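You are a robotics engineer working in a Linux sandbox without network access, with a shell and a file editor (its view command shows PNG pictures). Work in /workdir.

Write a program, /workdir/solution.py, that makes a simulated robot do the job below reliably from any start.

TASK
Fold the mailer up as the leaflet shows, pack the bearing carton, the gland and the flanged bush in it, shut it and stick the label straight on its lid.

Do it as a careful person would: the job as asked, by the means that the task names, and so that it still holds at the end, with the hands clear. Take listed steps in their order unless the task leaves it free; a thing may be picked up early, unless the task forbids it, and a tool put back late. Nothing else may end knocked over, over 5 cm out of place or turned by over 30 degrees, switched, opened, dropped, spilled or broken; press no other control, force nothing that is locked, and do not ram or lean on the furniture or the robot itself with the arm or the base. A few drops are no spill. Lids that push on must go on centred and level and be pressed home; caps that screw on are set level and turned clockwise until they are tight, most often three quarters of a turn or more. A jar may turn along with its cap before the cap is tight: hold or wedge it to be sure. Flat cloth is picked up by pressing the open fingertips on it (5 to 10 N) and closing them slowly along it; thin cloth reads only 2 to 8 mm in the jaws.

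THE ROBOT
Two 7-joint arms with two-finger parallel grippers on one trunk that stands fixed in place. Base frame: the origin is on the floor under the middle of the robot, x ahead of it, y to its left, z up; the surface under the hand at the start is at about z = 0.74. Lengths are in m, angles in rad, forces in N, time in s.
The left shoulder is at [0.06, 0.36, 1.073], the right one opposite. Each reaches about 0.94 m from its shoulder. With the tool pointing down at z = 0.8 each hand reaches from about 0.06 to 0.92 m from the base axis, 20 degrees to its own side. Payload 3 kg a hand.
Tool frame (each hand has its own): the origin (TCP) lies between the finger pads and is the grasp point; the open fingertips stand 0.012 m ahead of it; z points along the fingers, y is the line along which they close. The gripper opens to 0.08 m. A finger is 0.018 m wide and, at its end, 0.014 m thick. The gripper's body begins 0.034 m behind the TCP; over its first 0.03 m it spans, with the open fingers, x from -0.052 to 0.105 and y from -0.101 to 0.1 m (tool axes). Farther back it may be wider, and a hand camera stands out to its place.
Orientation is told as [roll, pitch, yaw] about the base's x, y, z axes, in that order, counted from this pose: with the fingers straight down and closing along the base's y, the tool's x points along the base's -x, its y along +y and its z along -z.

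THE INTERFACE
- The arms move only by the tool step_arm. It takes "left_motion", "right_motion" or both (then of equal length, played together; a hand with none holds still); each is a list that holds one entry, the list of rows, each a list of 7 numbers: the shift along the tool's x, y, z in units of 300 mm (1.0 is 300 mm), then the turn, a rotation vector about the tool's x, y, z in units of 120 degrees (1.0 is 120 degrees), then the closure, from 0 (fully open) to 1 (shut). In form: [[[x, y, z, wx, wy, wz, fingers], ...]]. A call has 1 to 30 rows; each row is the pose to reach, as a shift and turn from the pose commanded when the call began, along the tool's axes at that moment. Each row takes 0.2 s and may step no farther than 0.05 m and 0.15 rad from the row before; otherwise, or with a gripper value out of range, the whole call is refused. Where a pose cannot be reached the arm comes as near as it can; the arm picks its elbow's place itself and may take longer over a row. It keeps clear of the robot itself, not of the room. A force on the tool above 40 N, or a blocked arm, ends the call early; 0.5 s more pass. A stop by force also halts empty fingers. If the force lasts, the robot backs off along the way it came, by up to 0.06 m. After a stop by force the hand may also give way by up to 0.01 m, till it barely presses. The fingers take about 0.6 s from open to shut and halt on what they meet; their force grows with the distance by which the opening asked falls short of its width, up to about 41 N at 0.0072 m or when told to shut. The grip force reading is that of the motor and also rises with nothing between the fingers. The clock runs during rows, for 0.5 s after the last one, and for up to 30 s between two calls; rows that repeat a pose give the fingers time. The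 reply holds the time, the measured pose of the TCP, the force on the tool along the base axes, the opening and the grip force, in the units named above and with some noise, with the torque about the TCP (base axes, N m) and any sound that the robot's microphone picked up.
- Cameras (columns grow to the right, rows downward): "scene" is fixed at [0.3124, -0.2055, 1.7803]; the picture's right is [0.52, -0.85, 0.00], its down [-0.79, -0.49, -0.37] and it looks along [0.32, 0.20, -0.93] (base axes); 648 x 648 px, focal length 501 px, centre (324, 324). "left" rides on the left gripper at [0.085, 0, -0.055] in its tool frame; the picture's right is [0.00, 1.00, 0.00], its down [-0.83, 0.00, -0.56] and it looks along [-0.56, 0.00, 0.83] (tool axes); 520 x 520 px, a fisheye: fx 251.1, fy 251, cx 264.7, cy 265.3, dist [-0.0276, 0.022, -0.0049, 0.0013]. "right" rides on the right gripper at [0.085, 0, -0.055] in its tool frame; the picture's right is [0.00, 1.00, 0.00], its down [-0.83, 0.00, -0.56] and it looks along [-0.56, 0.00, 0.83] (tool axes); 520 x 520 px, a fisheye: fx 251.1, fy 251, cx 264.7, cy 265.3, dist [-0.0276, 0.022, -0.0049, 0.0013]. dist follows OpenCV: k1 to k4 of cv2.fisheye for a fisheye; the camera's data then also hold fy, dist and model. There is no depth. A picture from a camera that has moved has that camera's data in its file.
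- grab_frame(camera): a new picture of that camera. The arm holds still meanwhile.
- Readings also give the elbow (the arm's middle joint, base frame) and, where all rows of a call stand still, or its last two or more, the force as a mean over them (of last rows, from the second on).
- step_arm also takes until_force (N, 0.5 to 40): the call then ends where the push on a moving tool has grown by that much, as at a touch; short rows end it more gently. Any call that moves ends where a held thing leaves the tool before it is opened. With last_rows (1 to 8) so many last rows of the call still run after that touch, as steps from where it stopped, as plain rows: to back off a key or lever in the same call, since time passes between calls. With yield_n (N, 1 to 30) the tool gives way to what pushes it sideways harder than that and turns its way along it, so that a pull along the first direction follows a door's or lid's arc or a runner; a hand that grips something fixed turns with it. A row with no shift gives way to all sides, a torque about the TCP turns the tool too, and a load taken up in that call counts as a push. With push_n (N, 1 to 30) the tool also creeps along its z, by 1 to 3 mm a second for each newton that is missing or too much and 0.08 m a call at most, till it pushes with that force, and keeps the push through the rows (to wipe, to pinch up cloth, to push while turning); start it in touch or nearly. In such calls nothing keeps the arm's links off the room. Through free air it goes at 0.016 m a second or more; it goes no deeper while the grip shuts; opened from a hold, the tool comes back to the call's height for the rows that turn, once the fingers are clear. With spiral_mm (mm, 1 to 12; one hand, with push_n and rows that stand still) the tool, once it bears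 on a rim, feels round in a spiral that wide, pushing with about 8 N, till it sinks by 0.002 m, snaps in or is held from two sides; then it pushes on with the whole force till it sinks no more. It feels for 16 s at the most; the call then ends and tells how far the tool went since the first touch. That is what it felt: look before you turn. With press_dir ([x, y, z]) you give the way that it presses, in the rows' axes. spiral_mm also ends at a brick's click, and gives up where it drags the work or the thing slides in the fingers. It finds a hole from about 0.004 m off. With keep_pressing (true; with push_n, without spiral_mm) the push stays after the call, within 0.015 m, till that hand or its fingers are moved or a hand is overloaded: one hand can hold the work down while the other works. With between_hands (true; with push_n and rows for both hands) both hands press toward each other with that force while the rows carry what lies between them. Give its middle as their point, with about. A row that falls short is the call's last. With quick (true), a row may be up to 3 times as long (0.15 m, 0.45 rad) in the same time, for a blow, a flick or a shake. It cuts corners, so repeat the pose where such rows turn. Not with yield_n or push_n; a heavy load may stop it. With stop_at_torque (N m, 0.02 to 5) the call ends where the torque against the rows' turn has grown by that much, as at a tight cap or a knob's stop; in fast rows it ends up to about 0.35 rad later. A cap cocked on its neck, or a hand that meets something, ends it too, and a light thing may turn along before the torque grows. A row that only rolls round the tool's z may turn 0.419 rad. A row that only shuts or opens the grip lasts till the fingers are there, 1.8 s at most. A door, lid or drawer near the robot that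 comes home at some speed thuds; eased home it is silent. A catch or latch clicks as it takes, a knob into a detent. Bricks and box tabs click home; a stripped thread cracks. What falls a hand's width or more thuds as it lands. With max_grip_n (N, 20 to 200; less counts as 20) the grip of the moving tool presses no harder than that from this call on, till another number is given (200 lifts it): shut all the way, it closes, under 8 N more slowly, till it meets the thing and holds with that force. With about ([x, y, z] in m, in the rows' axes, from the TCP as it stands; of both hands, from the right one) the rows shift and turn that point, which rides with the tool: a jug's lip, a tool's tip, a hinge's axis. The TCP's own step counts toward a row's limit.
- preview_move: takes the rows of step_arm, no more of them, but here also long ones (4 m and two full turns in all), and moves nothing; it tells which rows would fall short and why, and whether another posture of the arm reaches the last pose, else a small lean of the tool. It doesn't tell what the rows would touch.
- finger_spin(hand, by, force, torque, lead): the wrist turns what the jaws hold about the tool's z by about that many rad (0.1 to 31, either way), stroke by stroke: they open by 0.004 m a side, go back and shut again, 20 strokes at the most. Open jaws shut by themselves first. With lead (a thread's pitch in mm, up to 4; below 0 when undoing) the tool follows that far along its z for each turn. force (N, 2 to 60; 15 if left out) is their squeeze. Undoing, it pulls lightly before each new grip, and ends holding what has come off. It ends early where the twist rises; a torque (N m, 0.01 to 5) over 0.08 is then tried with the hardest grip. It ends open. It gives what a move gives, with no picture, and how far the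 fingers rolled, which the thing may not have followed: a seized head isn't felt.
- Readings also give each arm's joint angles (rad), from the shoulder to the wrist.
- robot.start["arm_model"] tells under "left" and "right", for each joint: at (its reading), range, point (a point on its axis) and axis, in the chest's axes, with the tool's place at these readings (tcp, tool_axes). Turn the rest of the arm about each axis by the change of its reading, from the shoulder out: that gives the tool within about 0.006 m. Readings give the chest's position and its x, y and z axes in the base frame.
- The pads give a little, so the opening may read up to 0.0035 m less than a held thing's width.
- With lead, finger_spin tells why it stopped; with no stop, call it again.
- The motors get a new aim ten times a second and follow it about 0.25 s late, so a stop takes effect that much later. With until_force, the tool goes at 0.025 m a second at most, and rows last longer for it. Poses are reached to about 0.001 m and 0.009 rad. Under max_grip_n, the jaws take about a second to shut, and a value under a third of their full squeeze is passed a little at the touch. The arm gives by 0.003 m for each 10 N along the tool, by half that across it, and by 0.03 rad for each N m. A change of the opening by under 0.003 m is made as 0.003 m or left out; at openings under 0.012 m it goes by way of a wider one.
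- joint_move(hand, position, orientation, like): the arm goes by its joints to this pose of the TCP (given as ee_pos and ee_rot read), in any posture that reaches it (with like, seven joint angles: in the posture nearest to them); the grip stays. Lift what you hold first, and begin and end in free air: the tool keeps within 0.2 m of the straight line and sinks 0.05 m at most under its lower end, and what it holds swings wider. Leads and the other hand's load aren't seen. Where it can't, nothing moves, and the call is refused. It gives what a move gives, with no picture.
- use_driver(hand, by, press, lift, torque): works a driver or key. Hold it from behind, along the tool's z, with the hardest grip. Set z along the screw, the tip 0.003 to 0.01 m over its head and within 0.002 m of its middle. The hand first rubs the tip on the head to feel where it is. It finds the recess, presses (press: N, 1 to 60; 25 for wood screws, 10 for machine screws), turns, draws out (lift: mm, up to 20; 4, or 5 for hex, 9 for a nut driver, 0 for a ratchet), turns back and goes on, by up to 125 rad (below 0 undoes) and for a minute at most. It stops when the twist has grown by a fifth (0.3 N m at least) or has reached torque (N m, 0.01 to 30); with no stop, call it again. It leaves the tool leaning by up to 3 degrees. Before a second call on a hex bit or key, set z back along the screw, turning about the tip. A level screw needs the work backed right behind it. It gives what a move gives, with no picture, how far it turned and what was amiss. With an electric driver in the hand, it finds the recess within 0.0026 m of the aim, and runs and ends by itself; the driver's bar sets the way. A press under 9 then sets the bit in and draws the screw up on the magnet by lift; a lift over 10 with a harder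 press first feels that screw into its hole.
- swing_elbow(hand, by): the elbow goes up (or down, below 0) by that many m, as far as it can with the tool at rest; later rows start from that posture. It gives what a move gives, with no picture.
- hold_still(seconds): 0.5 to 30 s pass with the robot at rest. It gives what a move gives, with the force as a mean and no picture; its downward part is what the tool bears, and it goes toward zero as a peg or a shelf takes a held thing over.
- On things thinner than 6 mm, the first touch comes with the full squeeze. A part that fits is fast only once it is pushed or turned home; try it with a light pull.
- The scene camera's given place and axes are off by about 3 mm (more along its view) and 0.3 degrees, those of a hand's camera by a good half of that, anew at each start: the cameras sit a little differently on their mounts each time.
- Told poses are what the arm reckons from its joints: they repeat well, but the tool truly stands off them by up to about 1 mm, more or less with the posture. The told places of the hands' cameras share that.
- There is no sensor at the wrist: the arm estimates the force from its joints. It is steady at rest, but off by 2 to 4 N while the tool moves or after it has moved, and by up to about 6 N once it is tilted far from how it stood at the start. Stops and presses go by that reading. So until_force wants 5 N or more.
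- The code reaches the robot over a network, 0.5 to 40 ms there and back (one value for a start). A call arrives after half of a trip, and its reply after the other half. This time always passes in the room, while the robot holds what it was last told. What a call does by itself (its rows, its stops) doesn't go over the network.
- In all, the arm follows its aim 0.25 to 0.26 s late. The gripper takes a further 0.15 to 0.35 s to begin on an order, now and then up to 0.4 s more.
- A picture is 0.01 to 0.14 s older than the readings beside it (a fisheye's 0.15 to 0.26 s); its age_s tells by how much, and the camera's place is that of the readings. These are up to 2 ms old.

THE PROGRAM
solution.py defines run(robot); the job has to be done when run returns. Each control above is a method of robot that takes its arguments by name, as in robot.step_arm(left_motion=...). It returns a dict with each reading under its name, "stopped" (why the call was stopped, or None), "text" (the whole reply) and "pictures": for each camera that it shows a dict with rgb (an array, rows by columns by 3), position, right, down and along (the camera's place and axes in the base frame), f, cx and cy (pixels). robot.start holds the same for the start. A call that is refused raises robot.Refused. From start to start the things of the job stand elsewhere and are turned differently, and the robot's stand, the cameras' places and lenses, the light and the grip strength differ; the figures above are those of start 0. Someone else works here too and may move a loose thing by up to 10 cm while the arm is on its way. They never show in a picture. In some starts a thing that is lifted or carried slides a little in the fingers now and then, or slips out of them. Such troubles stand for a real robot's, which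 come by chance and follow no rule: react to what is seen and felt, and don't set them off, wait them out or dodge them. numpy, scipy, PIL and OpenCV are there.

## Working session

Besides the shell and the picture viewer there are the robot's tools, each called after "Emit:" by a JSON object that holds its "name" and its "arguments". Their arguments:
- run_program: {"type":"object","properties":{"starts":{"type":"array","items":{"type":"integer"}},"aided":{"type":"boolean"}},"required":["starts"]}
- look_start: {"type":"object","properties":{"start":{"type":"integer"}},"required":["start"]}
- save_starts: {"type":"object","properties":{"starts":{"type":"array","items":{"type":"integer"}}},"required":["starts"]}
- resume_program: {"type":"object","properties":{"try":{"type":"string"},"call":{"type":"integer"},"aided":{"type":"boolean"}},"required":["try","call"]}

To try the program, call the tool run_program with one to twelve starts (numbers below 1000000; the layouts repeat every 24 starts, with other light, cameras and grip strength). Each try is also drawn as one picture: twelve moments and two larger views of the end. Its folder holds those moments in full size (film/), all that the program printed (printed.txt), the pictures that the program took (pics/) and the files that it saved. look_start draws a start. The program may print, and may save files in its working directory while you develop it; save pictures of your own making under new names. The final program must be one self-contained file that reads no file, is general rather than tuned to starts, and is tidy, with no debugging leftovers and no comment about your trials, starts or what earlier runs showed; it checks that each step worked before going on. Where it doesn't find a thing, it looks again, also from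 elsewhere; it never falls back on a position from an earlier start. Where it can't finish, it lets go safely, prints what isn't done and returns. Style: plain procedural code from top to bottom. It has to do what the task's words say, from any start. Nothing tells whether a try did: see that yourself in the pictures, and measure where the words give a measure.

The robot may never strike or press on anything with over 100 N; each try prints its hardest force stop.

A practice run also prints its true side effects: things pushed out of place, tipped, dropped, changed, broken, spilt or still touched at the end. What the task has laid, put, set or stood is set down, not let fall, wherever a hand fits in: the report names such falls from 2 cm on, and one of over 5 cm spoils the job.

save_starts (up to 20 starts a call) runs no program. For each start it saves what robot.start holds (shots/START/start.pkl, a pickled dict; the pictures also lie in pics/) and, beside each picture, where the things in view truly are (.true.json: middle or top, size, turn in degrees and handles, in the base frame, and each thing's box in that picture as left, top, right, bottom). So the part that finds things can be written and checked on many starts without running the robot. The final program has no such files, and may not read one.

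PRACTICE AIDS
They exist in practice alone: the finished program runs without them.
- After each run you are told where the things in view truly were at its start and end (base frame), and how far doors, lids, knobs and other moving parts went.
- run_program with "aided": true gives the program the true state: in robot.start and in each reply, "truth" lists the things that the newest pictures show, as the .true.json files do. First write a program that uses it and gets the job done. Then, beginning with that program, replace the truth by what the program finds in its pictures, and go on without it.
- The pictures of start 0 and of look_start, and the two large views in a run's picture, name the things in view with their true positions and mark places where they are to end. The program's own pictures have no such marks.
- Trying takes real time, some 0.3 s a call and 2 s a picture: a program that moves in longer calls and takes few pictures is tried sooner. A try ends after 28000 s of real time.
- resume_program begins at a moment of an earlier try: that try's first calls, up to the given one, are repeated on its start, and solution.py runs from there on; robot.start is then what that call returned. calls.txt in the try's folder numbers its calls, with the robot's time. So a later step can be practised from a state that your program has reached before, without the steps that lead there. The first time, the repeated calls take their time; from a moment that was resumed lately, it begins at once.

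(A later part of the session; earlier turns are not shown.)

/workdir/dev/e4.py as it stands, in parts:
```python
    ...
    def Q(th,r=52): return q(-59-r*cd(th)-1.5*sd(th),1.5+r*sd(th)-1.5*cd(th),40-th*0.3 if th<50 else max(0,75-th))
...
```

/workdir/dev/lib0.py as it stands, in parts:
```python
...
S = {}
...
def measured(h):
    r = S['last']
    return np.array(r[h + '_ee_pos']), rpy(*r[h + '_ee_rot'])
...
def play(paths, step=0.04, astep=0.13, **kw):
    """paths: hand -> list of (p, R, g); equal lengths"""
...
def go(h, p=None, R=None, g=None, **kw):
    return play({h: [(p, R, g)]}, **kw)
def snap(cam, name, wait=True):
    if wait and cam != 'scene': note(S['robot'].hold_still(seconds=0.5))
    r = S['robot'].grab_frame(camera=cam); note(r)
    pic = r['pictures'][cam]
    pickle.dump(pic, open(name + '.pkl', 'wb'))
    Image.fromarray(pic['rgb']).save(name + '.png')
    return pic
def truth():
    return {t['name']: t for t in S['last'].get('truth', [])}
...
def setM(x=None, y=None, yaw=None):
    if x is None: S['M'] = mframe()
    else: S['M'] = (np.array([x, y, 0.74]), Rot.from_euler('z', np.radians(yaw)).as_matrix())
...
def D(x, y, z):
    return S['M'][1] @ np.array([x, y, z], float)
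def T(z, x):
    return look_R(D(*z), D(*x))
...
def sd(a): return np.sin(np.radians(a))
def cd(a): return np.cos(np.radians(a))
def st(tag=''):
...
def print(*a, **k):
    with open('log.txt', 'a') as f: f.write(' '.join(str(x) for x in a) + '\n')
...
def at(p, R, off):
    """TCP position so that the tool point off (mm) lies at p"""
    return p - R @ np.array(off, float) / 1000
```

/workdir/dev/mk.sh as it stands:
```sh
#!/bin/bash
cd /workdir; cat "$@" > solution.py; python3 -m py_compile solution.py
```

View /workdir/dev/a.png

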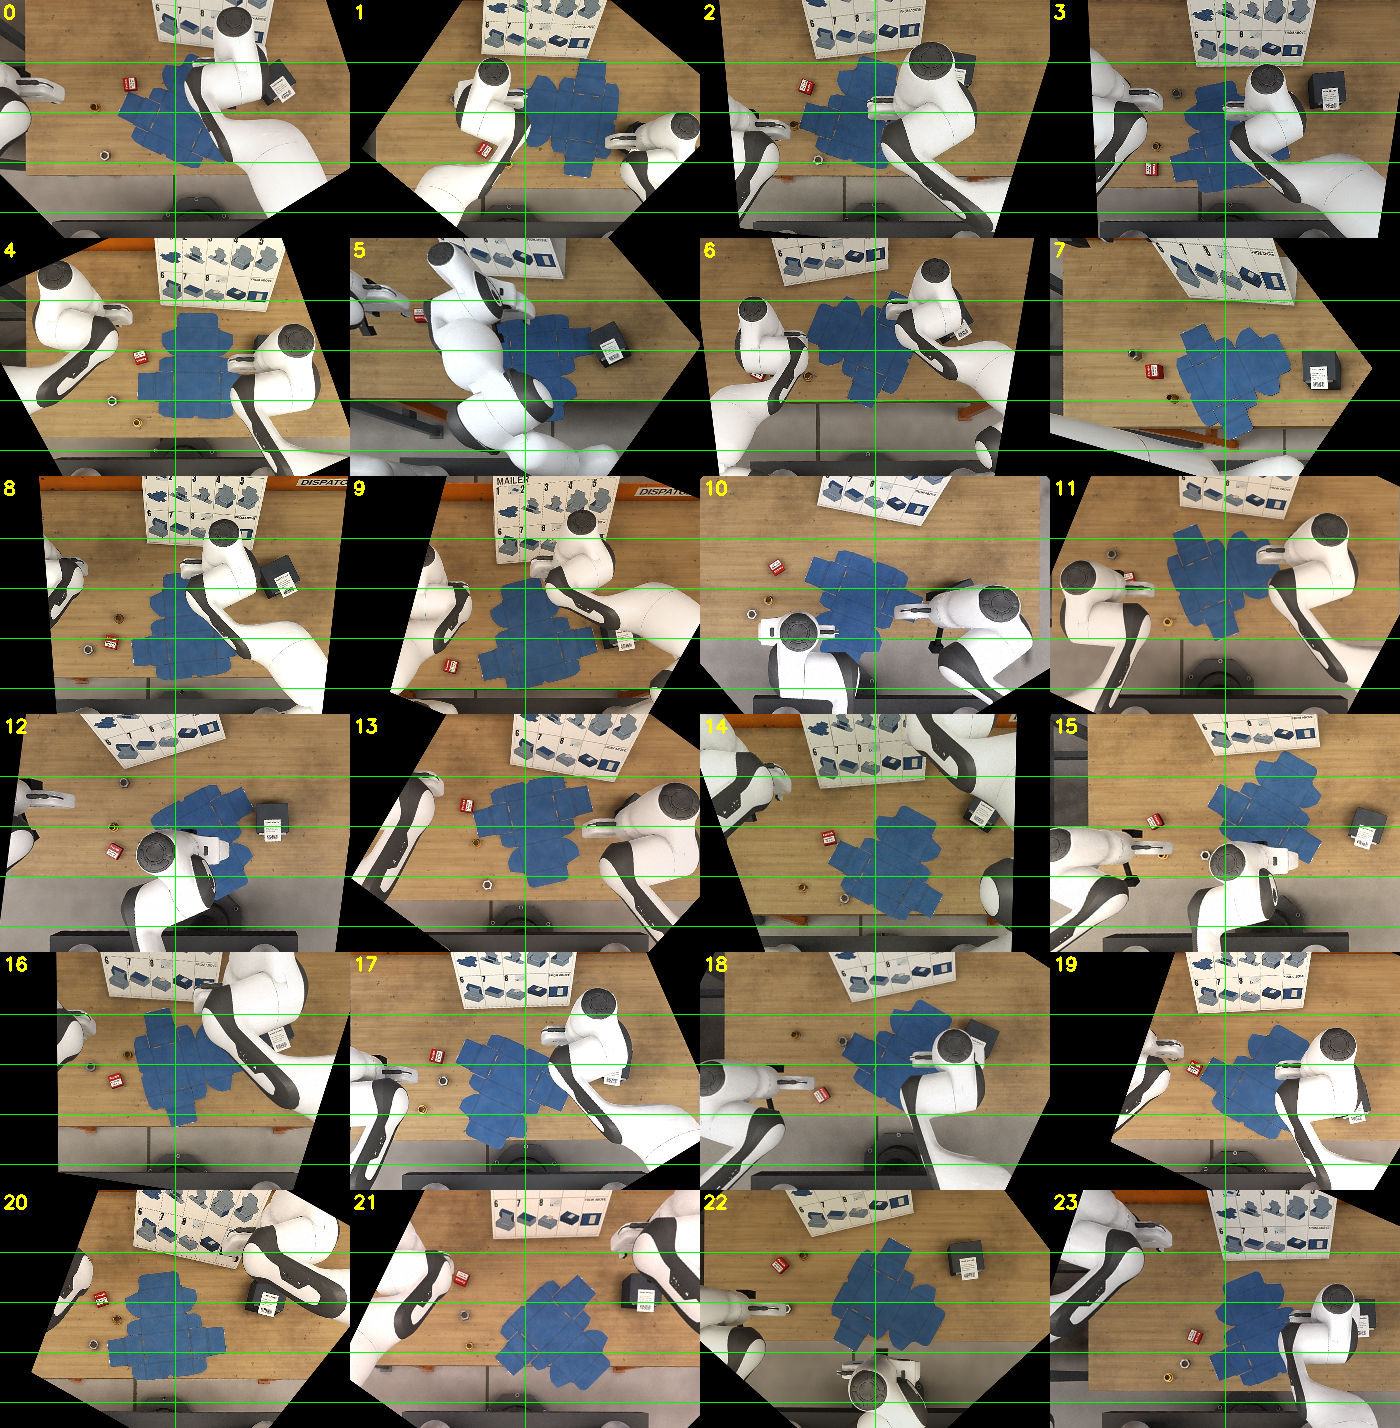

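```bash
cd /workdir; cat > dev/kin.py <<'E'
import numpy as np, pickle
from scipy.spatial.transform import Rotation as Rot
ST=pickle.load(open('/workdir/shots/4/start.pkl','rb'))
CH=np.array([0,0,1.073])
def rodr(a,t):
    K=np.array([[0,-a[2],a[1]],[a[2],0,-a[0]],[-a[1],a[0],0]]); return np.eye(3)+np.sin(t)*K+(1-np.cos(t))*K@K
class Arm:
    def __init__(s,h):
        m=ST['arm_model'][h]; s.h=h; s.q0=np.array(m['at']); s.lim=np.array(m['range']); s.P=np.array(m['point'])+CH; s.A=np.array(m['axis']); s.A/=np.linalg.norm(s.A,axis=1)[:,None]
        s.t=np.array(m['tcp'])+CH; s.R=Rot.from_matrix(np.array(m['tool_axes']).T).as_matrix()
        s.home=np.array([0,0,0,2.1,0,1.0,0])
    def fk(s,q):
        R=np.eye(3); t=np.zeros(3); P=[];A=[];F=[]
        for i in range(7):
            P.append(R@s.P[i]+t); A.append(R@s.A[i]); Q=rodr(s.A[i],q[i]-s.q0[i]); t=t+R@(s.P[i]-Q@s.P[i]); R=R@Q
        return R@s.t+t,R@s.R,np.array(P),np.array(A)
    def ik(s,p,R,q,n=40,null=0.0):
        q=np.array(q,float)
        for it in range(n):
            t,Rt,P,A=s.fk(q); e=np.r_[p-t,0.3*Rot.from_matrix(R@Rt.T).as_rotvec()]
            if np.linalg.norm(e)<2e-4 and (it>8 or not null): break
            J=np.vstack([np.cross(A,t-P).T,0.3*A.T])
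            u=(q-s.lim.mean(1))/(np.ptp(s.lim,axis=1)/2); w=1/(1+20*np.clip(np.abs(u)-0.85,0,1)**2/0.0225)
            Jp=(J*w).T@np.linalg.inv((J*w)@J.T+1e-5*np.eye(6)); dq=Jp@e
            if null: dq+=(np.eye(7)-Jp@J)@(-null*u**3*w)
            m=np.abs(dq).max(); q=np.clip(q+dq*min(1,0.3/max(m,1e-9)),s.lim[:,0],s.lim[:,1])
        t,Rt,P,A=s.fk(q)
        return q,np.linalg.norm(p-t)+0.3*Rot.from_matrix(R@Rt.T).magnitude()
    def margin(s,q): return np.minimum(q-s.lim[:,0],s.lim[:,1]-q)
    def balls(s,q,gap=0.08):
        t,R,P,A=s.fk(q); B=[]
        def seg(a,b,r,n): B.extend([(*(a+(b-a)*k/(n-1)),r) for k in range(n)])
        seg(P[0]-[0,0,0.3],P[0],0.075,4); seg(P[0],P[2],0.065,5); seg(P[3]-A[3]*0.05,P[3]+A[3]*0.05,0.06,2)
        w=P[4]; f=A[4]*np.sign(A[4]@(P[4]-P[3])); e=w-f*0.384
        seg(e,w-f*0.2,0.062,4); sgn=1
        seg(w-f*0.2+A[5]*0.04*sgn,w+A[5]*0.08*sgn,0.05,4); seg(w-A[5]*0.02,w,0.055,2)
        z=R[:,2]; seg(t-z*0.245,t-z*0.13,0.048,3)
        return np.array(B)
ARM={h:Arm(h) for h in ('left','right')}
def look_R(z,xh):
    z=np.array(z,float); z/=np.linalg.norm(z); x=np.array(xh,float); x-=z*(x@z); x/=np.linalg.norm(x); return np.column_stack([x,np.cross(z,x),z])
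def best(h,p,R):
    a=ARM[h]; out=(-9,None)
    for q7 in (-2.5,-0.8,1.0):
        q,e=a.ik(np.array(p),R,[0.3,0.3,0,2.1,0,0.8,q7],60,0.3)
        if e<2e-3 and a.margin(q).min()>out[0]: out=(a.margin(q).min(),q)
    return out
E
cat > /tmp/t.py <<'E'
import sys; sys.path.insert(0,'/workdir/dev')
from kin import *
s=lambda a:np.sin(np.radians(a)); c=lambda a:np.cos(np.radians(a))
for name,z,x in (('lean right 40, y in lean plane, cam to robot',[0,s(40),-c(40)],[-1,0,0]),('lean right 40, cam away',[0,s(40),-c(40)],[1,0,0]),('lean to robot 40, cam right',[s(40),0,-c(40)],[0,-1,0]),('lean away 40, cam right',[-s(40),0,-c(40)],[0,-1,0])):
    print(name)
    for X in (0.8,0.7,0.6,0.5,0.4,0.3):
        row=[]
        for Y in (0.2,0.1,0,-0.1,-0.2,-0.3):
            m,q=best('right',[X,Y,0.77],look_R(z,x)); row.append('  --   ' if q is None else '%4.2f j%d'%(m,ARM['right'].margin(q).argmin()+1))
        print('  x=%.1f'%X,' '.join(row))
E
time python3 /tmp/t.py
```

```text
lean right 40, y in lean plane, cam to robot
  x=0.8   --      --    0.41 j2 0.57 j2 0.63 j2 0.63 j2
  x=0.7 0.37 j2 0.65 j2 0.78 j2 0.87 j2 0.91 j2 0.92 j2
  x=0.6 0.71 j2 0.87 j2 0.98 j2 1.04 j4 0.96 j4 0.96 j4
  x=0.5 0.86 j2 0.92 j6 0.90 j4 0.75 j4 0.66 j4 0.64 j4
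  x=0.4 0.71 j6 0.85 j6 0.72 j4 0.54 j4 0.40 j4 0.37 j4
  x=0.3 0.61 j5 0.51 j5 0.54 j5 0.33 j4 0.17 j4 0.12 j4
lean right 40, cam away
  x=0.8   --      --    0.36 j2 0.40 j7 0.41 j2 0.36 j7
  x=0.7 0.33 j2 0.53 j2 0.58 j7 0.57 j7 0.54 j7 0.44 j7
  x=0.6 0.57 j2 0.63 j7 0.60 j2 0.64 j2 0.59 j7 0.24 j7
  x=0.5 0.59 j2 0.53 j6 0.53 j6 0.60 j6 0.41 j7 0.14 j7
  x=0.4 0.36 j6 0.28 j6 0.27 j6 0.34 j4 0.23 j7 0.27 j7
  x=0.3 0.16 j6 0.12 j7 0.32 j7 0.31 j4 0.17 j4 0.12 j4
lean to robot 40, cam right
  x=0.8   --    0.32 j2 0.58 j2 0.69 j2 0.50 j6 0.31 j6
  x=0.7 0.43 j2 0.69 j2 0.77 j6 0.67 j6 0.67 j5 0.51 j5
  x=0.6 0.70 j2 0.88 j2 0.82 j6 0.72 j5 0.46 j5 0.31 j5
  x=0.5 0.86 j2 1.02 j2 0.90 j4 0.62 j5 0.32 j5 0.01 j5
  x=0.4 0.97 j2 0.92 j4 0.71 j4 0.50 j4 0.32 j5 0.00 j5
  x=0.3 1.03 j2 0.78 j4 0.53 j4 0.31 j4 0.12 j4   --   
lean away 40, cam right
  x=0.8   --      --      --      --      --      --   
  x=0.7   --      --      --      --      --    0.43 j2
  x=0.6   --      --    0.55 j2 0.73 j2 0.83 j2 0.87 j2
  x=0.5   --    0.68 j2 0.87 j2 0.99 j2 1.06 j2 1.02 j4
  x=0.4 0.69 j2 0.91 j2 1.06 j2 0.88 j4 0.74 j4 0.66 j4
  x=0.3 0.86 j2 1.05 j2 0.80 j4 0.59 j4 0.44 j4 0.34 j4
real	0m2.626s
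user	0m2.746s
sys	0m0.048s
```

```bash
cd /workdir; tail -10 runs/023_start4/calls.txt | tr '\n' ';'; cat > dev/e5.py <<'E'
def Rm(axis,a): return Rot.from_rotvec(D(*axis)*np.radians(a)).as_matrix()
def fing(X,Y,z,lean,gap):
    R=T([-sd(lean),0,-cd(lean)],[0,-1,0]); s=np.sign((R.T@D(1,0,0))[1])
    return at(P(X,Y,z),R,[0,s*gap/2,12]),R,1-gap/80
def side(b,be,r,off=0):
    a=b+be
    return (98.3+65*cd(b)+6.7*cd(b+be/2)+r*cd(a)+off*sd(a), 1.5+65*sd(b)+6.7*sd(b+be/2)+r*sd(a)-off*cd(a))
def grip(b,be,Y,r=41):
    x,z=side(b,be,r); return fing(x,Y,z,90-b-be,0)
def main(robot):
    snap('right','a0'); snap('scene','s0'); setM(); st('start')
    p,R=measured('left'); S['cmd']['left']=(p,R); S['grip']['left']=1
    go('left',p+np.array([-0.005,0.10,0.001]),step=0.015); snap('scene','s0'); setM(); st('moved')
    p0,R0=measured('left'); p0=p0-[0,0,0.003]
    Q=Rm((0,-1,0),6); c=P(-200,0,0); Y=35
    play({'left':[(c+Q@(p0-c)+[0,0,0.003],Q@R0,1)],'right':[fing(250,Y,80,38,80)]}); snap('right','a1'); st('tilted'); print(truth()['mailer right inner wall']['handles'])
    play({'right':[fing(246,Y,13,38,80),fing(218,Y,13,38,80)]},step=0.012)
    go('left',p0,R0,step=0.008); st('under')
    W=[]
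    for b,be,l in ((8,20,36),(10,35,33),(12,46,32)):
        x,z=side(b,be,61,1.5); W.append(fing(x-19*sd(l),Y,z-19*cd(l),l,80))
    play({'right':W},step=0.01); st('arc')
    x,z=side(12,46,42,1.5)
    play({'right':[fing(x,Y,z,32,g) for g in (65,50,35,20,5)]+[grip(12,46,Y)]*3}); st('pinch')
    play({'right':[grip(b,be,Y) for b,be in ((25,40),(40,35),(55,30),(70,25),(84,20))]},step=0.015); st('base')
    play({'right':[grip(b,be,Y) for b,be in ((70,35),(55,50),(40,70),(25,90),(10,105),(0,118))]},step=0.015); st('beta')
    W=[]
    for be,l,g in ((118,-28,12),(120,-20,30),(122,-10,45),(125,0,55),(140,0,55),(155,0,55),(168,0,55),(176,0,55)):
        x,z=side(0,be,41,1.5); W.append(fing(x,Y,z,l,g))
    play({'right':W},step=0.008); st('flat')
    W=[]
    for b,be in ((2,160),(6,140),(12,120),(18,100),(20,80)):
        x,z=side(b,be,41,1.5); W.append(fing(x,Y,z,0,55))
    play({'right':W+[fing(200,Y,130,0,55)]},step=0.01); st('rest'); snap('scene','s1'); snap('right','a2')
E
dev/mk.sh dev/lib0.py dev/e5.py
```

```text
117 289.7 s step_arm;118 295.0 s step_arm;119 295.0 s grab_frame;120 296.7 s step_arm;121 299.5 s step_arm;122 302.4 s step_arm;123 304.3 s step_arm;124 308.1 s step_arm;125 309.1 s step_arm;126 310.6 s step_arm;
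```

```bash
cd /workdir && ls dev runs | head -80 && cat dev/lib0.py && cat dev/e5.py && cat dev/mk.sh dev/log.sh
```

```text
dev:
a.png
cam.py
e1.py
e2.py
e3.py
e4.py
e5.py
kin.py
lib0.py
log.sh
m.png
m2.png
mk.sh
montage.py

runs:
003_start4
004_start4
005_start4
006_start4
007_start4
008_start4
009_start4
010_start4
011_start4
012_start4
013_start4
014_start4
015_start4
016_start4
017_start4
018_start4
019_start4
020_start4
021_start4
022_start4
023_start4
024_start28
024_start52
024_start76
import numpy as np, pickle, json
from scipy.spatial.transform import Rotation as Rot
from PIL import Image
R0 = np.diag([-1.0, 1.0, -1.0])
S = {}
class Abort(Exception): pass
def run(robot):
    init(robot)
    try: main(robot)
    except Abort: print('ABORT'); snap('scene','abort')
def rpy(r, p, y):
    return Rot.from_euler('xyz', [r, p, y]).as_matrix() @ R0
def deg(r, p, y):
    return rpy(*np.radians([r, p, y]))
def to_rpy(R):
    return Rot.from_matrix(R @ R0.T).as_euler('xyz')
def look_R(z, x_hint):
    z = np.array(z, float); z /= np.linalg.norm(z)
    x = np.array(x_hint, float); x -= z * (x @ z); x /= np.linalg.norm(x)
    return np.column_stack([x, np.cross(z, x), z])
def measured(h):
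    r = S['last']
    return np.array(r[h + '_ee_pos']), rpy(*r[h + '_ee_rot'])
def init(robot):
    S['robot'] = robot; S['last'] = robot.start; S['cmd'] = {}; S['grip'] = {}; S['n'] = 0
    for h in ('left', 'right'):
        S['cmd'][h] = measured(h); S['grip'][h] = float(np.clip(1 - robot.start[h + '_finger_gap'] / 0.08, 0, 1))
def note(r):
    for k, v in r.items():
        if k != 'pictures': S['last'] = {**S['last'], k: v}
def interp(a, b, step, astep):
    (p0, Ra, g0), (p1, Rb, g1) = a, b
    w = Rot.from_matrix(Ra.T @ Rb).as_rotvec()
    n = int(max(1, np.ceil(np.linalg.norm(p1 - p0) / step - 1e-6), np.ceil(np.linalg.norm(w) / astep - 1e-6)))
    return n
def play(paths, step=0.04, astep=0.13, **kw):
    """paths: hand -> list of (p, R, g); equal lengths"""
    hands = list(paths)
    cur = {h: (*S['cmd'][h], S['grip'][h]) for h in hands}
    rows = {h: [] for h in hands}
    for i in range(len(paths[hands[0]])):
        nxt = {}
        for h in hands:
            p, R, g = paths[h][i]
            nxt[h] = (cur[h][0] if p is None else np.array(p, float), cur[h][1] if R is None else R, cur[h][2] if g is None else g)
        n = max(interp(cur[h], nxt[h], step, astep) for h in hands)
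        for h in hands:
            w = Rot.from_matrix(cur[h][1].T @ nxt[h][1]).as_rotvec()
            for k in range(1, n + 1):
                t = k / n
                rows[h].append((cur[h][0] + t * (nxt[h][0] - cur[h][0]), cur[h][1] @ Rot.from_rotvec(w * t).as_matrix(), cur[h][2] + t * (nxt[h][2] - cur[h][2])))
        cur = nxt
    N = len(rows[hands[0]]); i = 0
    while i < N:
        j = min(N, i + 30)
        for h in hands:
            for k in range(i, j):
                if Rot.from_matrix(S['cmd'][h][1].T @ rows[h][k][1]).magnitude() > 2.0 or np.abs(S['cmd'][h][1].T @ (rows[h][k][0] - S['cmd'][h][0])).max() > 0.29:
                    j = min(j, k); break
        args = {}
        for h in hands:
            p0, Ra = S['cmd'][h]
            args[h + '_motion'] = [[[*map(float, Ra.T @ (p - p0) / 0.3), *map(float, Rot.from_matrix(Ra.T @ R).as_rotvec() / np.radians(120)), float(g)] for p, R, g in rows[h][i:j]]]
        r = S['robot'].step_arm(**args, **kw); note(r); S['n'] += 1
        for h in hands:
            S['cmd'][h] = rows[h][j - 1][:2]; S['grip'][h] = rows[h][j - 1][2]
        if 'out of reach' in r['text'] and not r['stopped']:
            print('SHORT', [l[:230] for l in r['text'].split('\n') if 'out of reach' in l])
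            for h in hands:
                if h + ' hand out of reach' in r['text']: S['cmd'][h] = measured(h)
            raise Abort()
        if r['stopped']:
            if 'until_force' not in kw: print('STOPPED', r['stopped'])
            for h in (hands if 'until_force' in kw and 'limit' not in r['stopped'] else ('left','right')): S['cmd'][h] = measured(h)
            return r
        for h in hands:
            e = measured(h)[0] - S['cmd'][h][0]; ea = Rot.from_matrix(measured(h)[1].T @ S['cmd'][h][1]).magnitude()
            if np.linalg.norm(e) > 0.004 or ea > 0.04: print('  off', h, np.round(e * 1000, 1), round(ea, 3), extra(r))
        i = j
    return r
def go(h, p=None, R=None, g=None, **kw):
    return play({h: [(p, R, g)]}, **kw)
def snap(cam, name, wait=True):
    if wait and cam != 'scene': note(S['robot'].hold_still(seconds=0.5))
    r = S['robot'].grab_frame(camera=cam); note(r)
    pic = r['pictures'][cam]
    pickle.dump(pic, open(name + '.pkl', 'wb'))
    Image.fromarray(pic['rgb']).save(name + '.png')
    return pic
def truth():
    return {t['name']: t for t in S['last'].get('truth', [])}
def show(tag=''):
    r = S['last']
    print(tag, 't=%.1f' % r['time'], *['| %s p=%s F=%s gap=%.4f' % (h[0], r[h + '_ee_pos'], r[h + '_wrist_force'], r[h + '_finger_gap']) for h in ('left', 'right')])

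def extra(r):
    return [l for l in r['text'].split('\n') if not l.startswith(('left_', 'right_', 'chest', 'time', 'left joints allow', 'right joints allow'))]
def angles():
    return ' '.join('%s=%.0f' % (''.join(w[0] for w in n.split()[1:]) if n != 'mailer lid' else 'lid', t['now']) for n, t in sorted(truth().items()) if 'now' in t)
def mframe():
    t = truth()['mailer']; y = np.radians(t['yaw'])
    return np.array([*t['centre'][:2], 0.74]), Rot.from_euler('z', y).as_matrix()
def setM(x=None, y=None, yaw=None):
    if x is None: S['M'] = mframe()
    else: S['M'] = (np.array([x, y, 0.74]), Rot.from_euler('z', np.radians(yaw)).as_matrix())
def P(x, y, z):
    return S['M'][0] + S['M'][1] @ np.array([x, y, z]) / 1000
def D(x, y, z):
    return S['M'][1] @ np.array([x, y, z], float)
def T(z, x):
    return look_R(D(*z), D(*x))
def inM(p):
    return S['M'][1].T @ (np.array(p) - S['M'][0]) * 1000
def sd(a): return np.sin(np.radians(a))
def cd(a): return np.cos(np.radians(a))
def st(tag=''):
    r = S['last']; t = truth().get('mailer')
    out = [tag]
    for h in ('left', 'right'):
        out.append('%s %s F%s g%.1f' % (h[0].upper(), np.round(inM(r[h + '_ee_pos']), 1).tolist(), np.round(S['M'][1].T @ r[h + '_wrist_force'], 1).tolist(), r[h + '_finger_gap'] * 1000))
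    if t: out.append('M%s z%.0f t%.0f' % (rel(), inM(t['centre'])[2], t['tilt']))
    out.append(' '.join(a for a in angles().split() if not a.endswith(('=0', '=-0'))))
    snd = [l[:70] for l in extra(r) if l != 'taken' and not l.startswith('stop') and 'by as much as was asked' not in l]
    print(' | '.join(out), snd if snd else '')
def print(*a, **k):
    with open('log.txt', 'a') as f: f.write(' '.join(str(x) for x in a) + '\n')
# name: parent, pivot, axis, centre
PAN = {'front wall': (None, (0, -59), (-1, 0), (0, -91.3)), 'back wall': (None, (0, 59), (1, 0), (0, 91.6)),
       'lid': ('back wall', (0, 124.1), (1, 0), (0, 181.4)), 'tuck flap': ('lid', (0, 238.7), (1, 0), (0, 267.7))}
for s_, n_ in ((1, 'right'), (-1, 'left')):
    PAN[n_ + ' outer wall'] = (None, (s_ * 98.3, 0), (0, -s_), (s_ * 131, 0))
    PAN[n_ + ' wall top'] = (n_ + ' outer wall', (s_ * 163.3, 0), (0, -s_), (s_ * 166.8, 0))
    PAN[n_ + ' inner wall'] = (n_ + ' wall top', (s_ * 170, 0), (0, -s_), (s_ * 202.2, 0))
    PAN[n_ + ' front ear'] = ('front wall', (s_ * 94.9, -92.2), (0, -s_), (s_ * 121.3, -90.1))
    PAN[n_ + ' back ear'] = ('back wall', (s_ * 94.9, 92.3), (0, -s_), (s_ * 121.3, 90.2))
    PAN[n_ + ' lid wing'] = ('lid', (s_ * 86.9, 179.9), (0, -s_), (s_ * 111, 182.1))
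def fkp(name, A, pt):
    pt = np.array(pt, float)
    while name:
        par, pv, ax, _ = PAN[name]; pv = np.array([*pv, 1.5])
        pt = pv + Rot.from_rotvec(np.array([*ax, 0.0]) * np.radians(A[name])).apply(pt - pv); name = par
    return pt
def tangles():
    return {n[7:]: t['now'] for n, t in truth().items() if 'now' in t}
def mframe():
    Tt = truth(); A = tangles(); a = [[0, 0, 1.5], [0, 4, 1.5]]; b = [Tt['mailer']['centre'], Tt['mailer inside']['top']] if 'mailer inside' in Tt else [Tt['mailer']['centre']]
    a = a[:len(b)]
    for n in A:
        for key, pt, nm in (('pivot', PAN[n][1], PAN[n][0]), ('centre', PAN[n][3], n)):
            try: a.append(fkp(nm, A, [*pt, 1.5])); b.append(Tt['mailer ' + n][key])
            except KeyError: pass
    a = np.array(a)[:, :2] / 1000; b = np.array(b)[:, :2]; am = a.mean(0); bm = b.mean(0); a -= am; b = b - bm
    y = np.arctan2((a[:, 0] * b[:, 1] - a[:, 1] * b[:, 0]).sum(), (a * b).sum()) if np.abs(a).max() > 0.04 else np.radians(Tt['mailer']['yaw'])
    R = Rot.from_euler('z', y).as_matrix()
    return np.array([*(bm - R[:2, :2] @ am), 0.74]), R
def rel():
    o, R = mframe(); d = S['M'][1].T @ R
    return np.round([*inM(o)[:2], np.degrees(np.arctan2(d[1, 0], d[0, 0]))], 1).tolist()
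def at(p, R, off):
    """TCP position so that the tool point off (mm) lies at p"""
    return p - R @ np.array(off, float) / 1000
def Rm(axis,a): return Rot.from_rotvec(D(*axis)*np.radians(a)).as_matrix()
def fing(X,Y,z,lean,gap):
    R=T([-sd(lean),0,-cd(lean)],[0,-1,0]); s=np.sign((R.T@D(1,0,0))[1])
    return at(P(X,Y,z),R,[0,s*gap/2,12]),R,1-gap/80
def side(b,be,r,off=0):
    a=b+be
    return (98.3+65*cd(b)+6.7*cd(b+be/2)+r*cd(a)+off*sd(a), 1.5+65*sd(b)+6.7*sd(b+be/2)+r*sd(a)-off*cd(a))
def grip(b,be,Y,r=41):
    x,z=side(b,be,r); return fing(x,Y,z,90-b-be,0)
def main(robot):
    snap('right','a0'); snap('scene','s0'); setM(); st('start')
    p,R=measured('left'); S['cmd']['left']=(p,R); S['grip']['left']=1
    go('left',p+np.array([-0.005,0.10,0.001]),step=0.015); snap('scene','s0'); setM(); st('moved')
    p0,R0=measured('left'); p0=p0-[0,0,0.003]
    Q=Rm((0,-1,0),6); c=P(-200,0,0); Y=35
    play({'left':[(c+Q@(p0-c)+[0,0,0.003],Q@R0,1)],'right':[fing(250,Y,80,38,80)]}); snap('right','a1'); st('tilted'); print(truth()['mailer right inner wall']['handles'])
    play({'right':[fing(246,Y,13,38,80),fing(218,Y,13,38,80)]},step=0.012)
    go('left',p0,R0,step=0.008); st('under')
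    W=[]
    for b,be,l in ((8,20,36),(10,35,33),(12,46,32)):
        x,z=side(b,be,61,1.5); W.append(fing(x-19*sd(l),Y,z-19*cd(l),l,80))
    play({'right':W},step=0.01); st('arc')
    x,z=side(12,46,42,1.5)
    play({'right':[fing(x,Y,z,32,g) for g in (65,50,35,20,5)]+[grip(12,46,Y)]*3}); st('pinch')
    play({'right':[grip(b,be,Y) for b,be in ((25,40),(40,35),(55,30),(70,25),(84,20))]},step=0.015); st('base')
    play({'right':[grip(b,be,Y) for b,be in ((70,35),(55,50),(40,70),(25,90),(10,105),(0,118))]},step=0.015); st('beta')
    W=[]
    for be,l,g in ((118,-28,12),(120,-20,30),(122,-10,45),(125,0,55),(140,0,55),(155,0,55),(168,0,55),(176,0,55)):
        x,z=side(0,be,41,1.5); W.append(fing(x,Y,z,l,g))
    play({'right':W},step=0.008); st('flat')
    W=[]
    for b,be in ((2,160),(6,140),(12,120),(18,100),(20,80)):
        x,z=side(b,be,41,1.5); W.append(fing(x,Y,z,0,55))
    play({'right':W+[fing(200,Y,130,0,55)]},step=0.01); st('rest'); snap('scene','s1'); snap('right','a2')
#!/bin/bash
cd /workdir; cat "$@" > solution.py; python3 -m py_compile solution.py
#!/bin/bash
cd /workdir; date; for d in $(ls -d runs/* | tail -${1:-1}); do echo $d; grep -v '  off' $d/log.txt | cut -c1-${2:-210}; done
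```

```bash
cd /workdir && cat dev/kin.py dev/cam.py dev/montage.py; cat dev/e3.py
```

```text
import numpy as np, pickle
from scipy.spatial.transform import Rotation as Rot
ST=pickle.load(open('/workdir/shots/4/start.pkl','rb'))
CH=np.array([0,0,1.073])
def rodr(a,t):
    K=np.array([[0,-a[2],a[1]],[a[2],0,-a[0]],[-a[1],a[0],0]]); return np.eye(3)+np.sin(t)*K+(1-np.cos(t))*K@K
class Arm:
    def __init__(s,h):
        m=ST['arm_model'][h]; s.h=h; s.q0=np.array(m['at']); s.lim=np.array(m['range']); s.P=np.array(m['point'])+CH; s.A=np.array(m['axis']); s.A/=np.linalg.norm(s.A,axis=1)[:,None]
        s.t=np.array(m['tcp'])+CH; s.R=Rot.from_matrix(np.array(m['tool_axes']).T).as_matrix()
        s.home=np.array([0,0,0,2.1,0,1.0,0])
    def fk(s,q):
        R=np.eye(3); t=np.zeros(3); P=[];A=[];F=[]
        for i in range(7):
            P.append(R@s.P[i]+t); A.append(R@s.A[i]); Q=rodr(s.A[i],q[i]-s.q0[i]); t=t+R@(s.P[i]-Q@s.P[i]); R=R@Q
        return R@s.t+t,R@s.R,np.array(P),np.array(A)
    def ik(s,p,R,q,n=40,null=0.0):
        q=np.array(q,float)
        for it in range(n):
            t,Rt,P,A=s.fk(q); e=np.r_[p-t,0.3*Rot.from_matrix(R@Rt.T).as_rotvec()]
            if np.linalg.norm(e)<2e-4 and (it>8 or not null): break
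            J=np.vstack([np.cross(A,t-P).T,0.3*A.T])
            u=(q-s.lim.mean(1))/(np.ptp(s.lim,axis=1)/2); w=1/(1+20*np.clip(np.abs(u)-0.85,0,1)**2/0.0225)
            Jp=(J*w).T@np.linalg.inv((J*w)@J.T+1e-5*np.eye(6)); dq=Jp@e
            if null: dq+=(np.eye(7)-Jp@J)@(-null*u**3*w)
            m=np.abs(dq).max(); q=np.clip(q+dq*min(1,0.3/max(m,1e-9)),s.lim[:,0],s.lim[:,1])
        t,Rt,P,A=s.fk(q)
        return q,np.linalg.norm(p-t)+0.3*Rot.from_matrix(R@Rt.T).magnitude()
    def margin(s,q): return np.minimum(q-s.lim[:,0],s.lim[:,1]-q)
    def balls(s,q,gap=0.08):
        t,R,P,A=s.fk(q); B=[]
        def seg(a,b,r,n): B.extend([(*(a+(b-a)*k/(n-1)),r) for k in range(n)])
        seg(P[0]-[0,0,0.3],P[0],0.075,4); seg(P[0],P[2],0.065,5); seg(P[3]-A[3]*0.05,P[3]+A[3]*0.05,0.06,2)
        w=P[4]; f=A[4]*np.sign(A[4]@(P[4]-P[3])); e=w-f*0.384
        seg(e,w-f*0.2,0.062,4); sgn=1
        seg(w-f*0.2+A[5]*0.04*sgn,w+A[5]*0.08*sgn,0.05,4); seg(w-A[5]*0.02,w,0.055,2)
        z=R[:,2]; seg(t-z*0.245,t-z*0.13,0.048,3)
        return np.array(B)
ARM={h:Arm(h) for h in ('left','right')}
def look_R(z,xh):
    z=np.array(z,float); z/=np.linalg.norm(z); x=np.array(xh,float); x-=z*(x@z); x/=np.linalg.norm(x); return np.column_stack([x,np.cross(z,x),z])
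def best(h,p,R):
    a=ARM[h]; out=(-9,None)
    for q7 in (-2.5,-0.8,1.0):
        q,e=a.ik(np.array(p),R,[0.3,0.3,0,2.1,0,0.8,q7],60,0.3)
        if e<2e-3 and a.margin(q).min()>out[0]: out=(a.margin(q).min(),q)
    return out
import numpy as np, cv2, pickle
def project(pic, P):
    P=np.asarray(P,float); d=P-np.asarray(pic['position'])
    x=d@np.asarray(pic['right']); y=d@np.asarray(pic['down']); z=d@np.asarray(pic['along'])
    if pic.get('model')=='fisheye':
        r=np.hypot(x,y); th=np.arctan2(r,z); k=pic['dist']; t2=th*th
        td=th*(1+t2*(k[0]+t2*(k[1]+t2*(k[2]+t2*k[3])))); s=td/np.maximum(r,1e-9)
        return np.stack([pic['f']*x*s+pic['cx'],pic['fy']*y*s+pic['cy']],-1)
    z=np.maximum(z,1e-6)
    return np.stack([pic['f']*x/z+pic['cx'],pic['f']*y/z+pic['cy']],-1)
def ortho(pic,o,ex,ey,xr,yr,res,off=0.0):
    xs=np.arange(xr[0],xr[1],res); ys=np.arange(yr[1],yr[0],-res)
    X,Y=np.meshgrid(xs,ys); P=np.asarray(o)+X[...,None]*np.asarray(ex)+Y[...,None]*np.asarray(ey)
    uv=project(pic,P).astype(np.float32)+off
    return cv2.remap(pic['rgb'],uv[...,0],uv[...,1],cv2.INTER_CUBIC)
def grid(im,xr,yr,res,step=0.01):
    im=im.copy(); ov=im.copy()
    for x in np.arange(np.ceil(xr[0]/step),xr[1]/step):
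        c=int(round((x*step-xr[0])/res)); cv2.line(ov,(c,0),(c,im.shape[0]),(255,255,0) if x%5==0 else (255,255,255),1)
        if x%5==0: cv2.putText(im,'%d'%round(x*step*1000),(c+2,12),0,0.45,(0,0,0),1)
    for y in np.arange(np.ceil(yr[0]/step),yr[1]/step):
        c=int(round((yr[1]-y*step)/res)); cv2.line(ov,(0,c),(im.shape[1],c),(255,255,0) if y%5==0 else (255,255,255),1)
        if y%5==0: cv2.putText(im,'%d'%round(y*step*1000),(2,c-2),0,0.45,(0,0,0),1)
    return cv2.addWeighted(im,0.75,ov,0.25,0)
import sys, numpy as np
from PIL import Image, ImageDraw
def montage(files, out, cols=3, size=None, crop=None):
    ims=[Image.open(f).convert('RGB') for f in files]
    if crop: ims=[i.crop(crop) for i in ims]
    if size: ims=[i.resize((size,int(size*i.size[1]/i.size[0])),Image.LANCZOS) for i in ims]
    w=max(i.size[0] for i in ims);h=max(i.size[1] for i in ims)
    rows=(len(ims)+cols-1)//cols
    M=Image.new('RGB',(w*cols,h*rows))
    for k,i in enumerate(ims):
        d=ImageDraw.Draw(i); d.text((3,3),'/'.join(files[k].split('/')[-3:]),fill=(255,255,0))
        M.paste(i,((k%cols)*w,(k//cols)*h))
    M.save(out)
if __name__=='__main__':
    montage(sys.argv[4:],sys.argv[1],int(sys.argv[2]),int(sys.argv[3]))
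def main(robot):
    snap('right','a0'); setM(); a=tangles()['front wall']
    def W(x,r,a,lean):
        d=np.array([0,-cd(a),sd(a)]); z=-d*cd(lean)+np.array([sd(lean),0,0])
        return P(*(np.array([x,-59,1.5])+r*d)),T(z,[-1,0,0])
    play({'right':[(P(200,-100,150),T([0,0,-1],[1,0,0]),1)],'left':[(P(-70,115,120),None,0.6)]})
    play({'left':[(*W(-55,110,a,15),0.6),(*W(-55,48,a,15),0.6),(*W(-55,48,a,15),1),(*W(-55,48,a,15),1),(*W(-55,48,a,15),1)]},step=0.02)
    play({'left':[(*W(-55,47,t,15),1) for t in (80,85,90)]}); st('pinched')
    RR=T([-sd(15),0,-cd(15)],[1,0,0])
    def E(th,r=32):
        n=np.array([sd(th),-cd(th)]); c=np.array([94.9,-59])+r*np.array([cd(th),sd(th)])+n*(1.5+9*abs(n[0])+15*abs(n[1]))
        return at(P(*c,45),RR,[0,0,12]),RR,1
    play({'right':[(P(130,-100,120),RR,1),(P(130,-100,57),RR,1),E(0)]}); snap('right','a1')
    cur=0
    for top in (90,120,140,155,170,180):
        r=play({'right':[E(t) for t in range(cur,top+1,5)]},step=0.012); st('at %d'%top)
        if r['stopped']: break
        a0=tangles()['right front ear']
        cur=top//10*5-25
        play({'right':[E(t) for t in range(top,cur-1,-5)]},step=0.012)
        print('RESULT',a0,cur,tangles()['right front ear'])
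    snap('scene','s2')
    go('right',P(200,-60,150))
    for low in (45,20):
        play({'left':[(*W(-55,46,t,15),1) for t in range(90,low-1,-5)]}); st('reverse')
        play({'left':[(*W(-55,47,t,15),1) for t in range(low,66,5)]+[(*W(-55,47,65,15),0.3)]*3}); st('released')
        play({'left':[(*W(-55,47,65,15),1)]*3})
```

```bash
cd /workdir && dev/mk.sh dev/lib0.py dev/e5.py
```

```text
(no output)
```

Emit:
{"name": "resume_program", "arguments": {"try": "023_start4", "call": 120, "aided": true}}

```text
start 4: the program ran to its end; ended at 324 s after 19 calls; force stops 2, the hardest at 59 N; side effects: sp box front is still touched; picture: runs/025_start4/film.png
truly, at the start (base frame, m): mailer middle [0.451, -0.084, 0.741], turned -91.0 degrees; bearing carton middle [0.571, 0.138, 0.748], turned 106.0 degrees; mailer inside top [0.455, -0.084, 0.743], turned -91.0 degrees; gland middle [0.397, 0.25, 0.748], turned 152.0 degrees; flanged bush middle [0.311, 0.153, 0.749], turned 173.0 degrees; label middle [0.534, -0.365, 0.815], turned -95.0 degrees; mailer right inner wall middle [0.447, -0.286, 0.741], turned to 0.0 degrees (shut 90.0, open 0.0); mailer right wall top middle [0.447, -0.25, 0.741], turned to 0.0 degrees (shut 90.0, open 0.0); label feeder middle [0.576, -0.369, 0.777], turned -95.0 degrees; mailer right outer wall middle [0.448, -0.215, 0.741], turned to -0.0 degrees (shut 90.0, open 0.0); mailer right back ear middle [0.539, -0.207, 0.741], turned to 0.0 degrees (shut 90.0, open 0.0); mailer left lid wing middle [0.636, 0.023, 0.741], turned to 0.0 degrees (shut 90.0, open 0.0); mailer left back ear middle [0.544, 0.036, 0.741], turned to 0.0 degrees (shut 90.0, open 0.0); mailer left inner wall middle [0.456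, 0.118, 0.741], turned to 0.0 degrees (shut 90.0, open 0.0); mailer right front ear middle [0.358, -0.203, 0.741], turned to -0.0 degrees (shut 90.0, open 0.0); mailer left wall top middle [0.455, 0.083, 0.741], turned to 0.0 degrees (shut 90.0, open 0.0)
truly, at the end (base frame, m): mailer middle [0.47, 0.013, 0.742], turned -90.0 degrees; bearing carton middle [0.579, 0.191, 0.748], turned 84.0 degrees; mailer inside top [0.474, 0.013, 0.743], turned -90.0 degrees; flanged bush middle [0.311, 0.153, 0.749], turned 173.0 degrees; label middle [0.534, -0.365, 0.815], turned -95.0 degrees; mailer front wall middle [0.411, 0.013, 0.774], turned to 90.1 degrees (shut 90.0, open 0.0); mailer left front ear middle [0.41, 0.134, 0.773], turned to -1.0 degrees (shut 90.0, open 0.0); mailer left outer wall middle [0.47, 0.144, 0.742], turned to 0.7 degrees (shut 90.0, open 0.0); mailer left wall top middle [0.47, 0.18, 0.742], turned to 1.2 degrees (shut 90.0, open 0.0); mailer right wall top middle [0.469, -0.154, 0.742], turned to 0.1 degrees (shut 90.0, open 0.0); mailer right inner wall middle [0.469, -0.189, 0.742], turned to -0.1 degrees (shut 90.0, open 0.0); mailer right front ear middle [0.437, -0.08, 0.773], turned to 93.7 degrees (shut 90.0, open 0.0); mailer right outer wall middle [0.469, -0.118, 0.742], turned to 0.0 degrees (shut 90.0, open 0.0); mailer right back ear middle [0.56, -0.109, 0.742], turned to 0.1 degrees (shut 90.0, open 0.0); mailer left inner wall middle [0.47, 0.215, 0.744], turned to 1.0 degrees (shut 90.0, open 0.0); mailer back wall middle [0.561, 0.013, 0.742], turned to 0.0 degrees (shut 90.0, open 0.0)
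truly, parts that move: mailer right inner wall turns from 90 (shut) to 0 (open) degrees: 0 at the start, -0.1 to 0 on the way, -0.1 at the end; mailer right wall top turns from 90 (shut) to 0 (open) degrees: 0 at the start, 0 to 0.1 on the way, 0.1 at the end; mailer right outer wall turns from 90 (shut) to 0 (open) degrees: -0 at the start, -0 to -0 on the way, 0 at the end; mailer right back ear turns from 90 (shut) to 0 (open) degrees: 0 at the start, 0 to 0.1 on the way, 0.1 at the end; mailer left lid wing turns from 90 (shut) to 0 (open) degrees: 0 at the start, 0 to 0.4 on the way, 0.4 at the end; mailer left back ear turns from 90 (shut) to 0 (open) degrees: 0 at the start, 0 to 0.5 on the way, 0.5 at the end; mailer left inner wall turns from 90 (shut) to 0 (open) degrees: 0 at the start, 0 to 1 on the way, 1 at the end; mailer right front ear turns from 90 (shut) to 0 (open) degrees: -0 at the start, -1 to 172 on the way, 93.7 at the end
```

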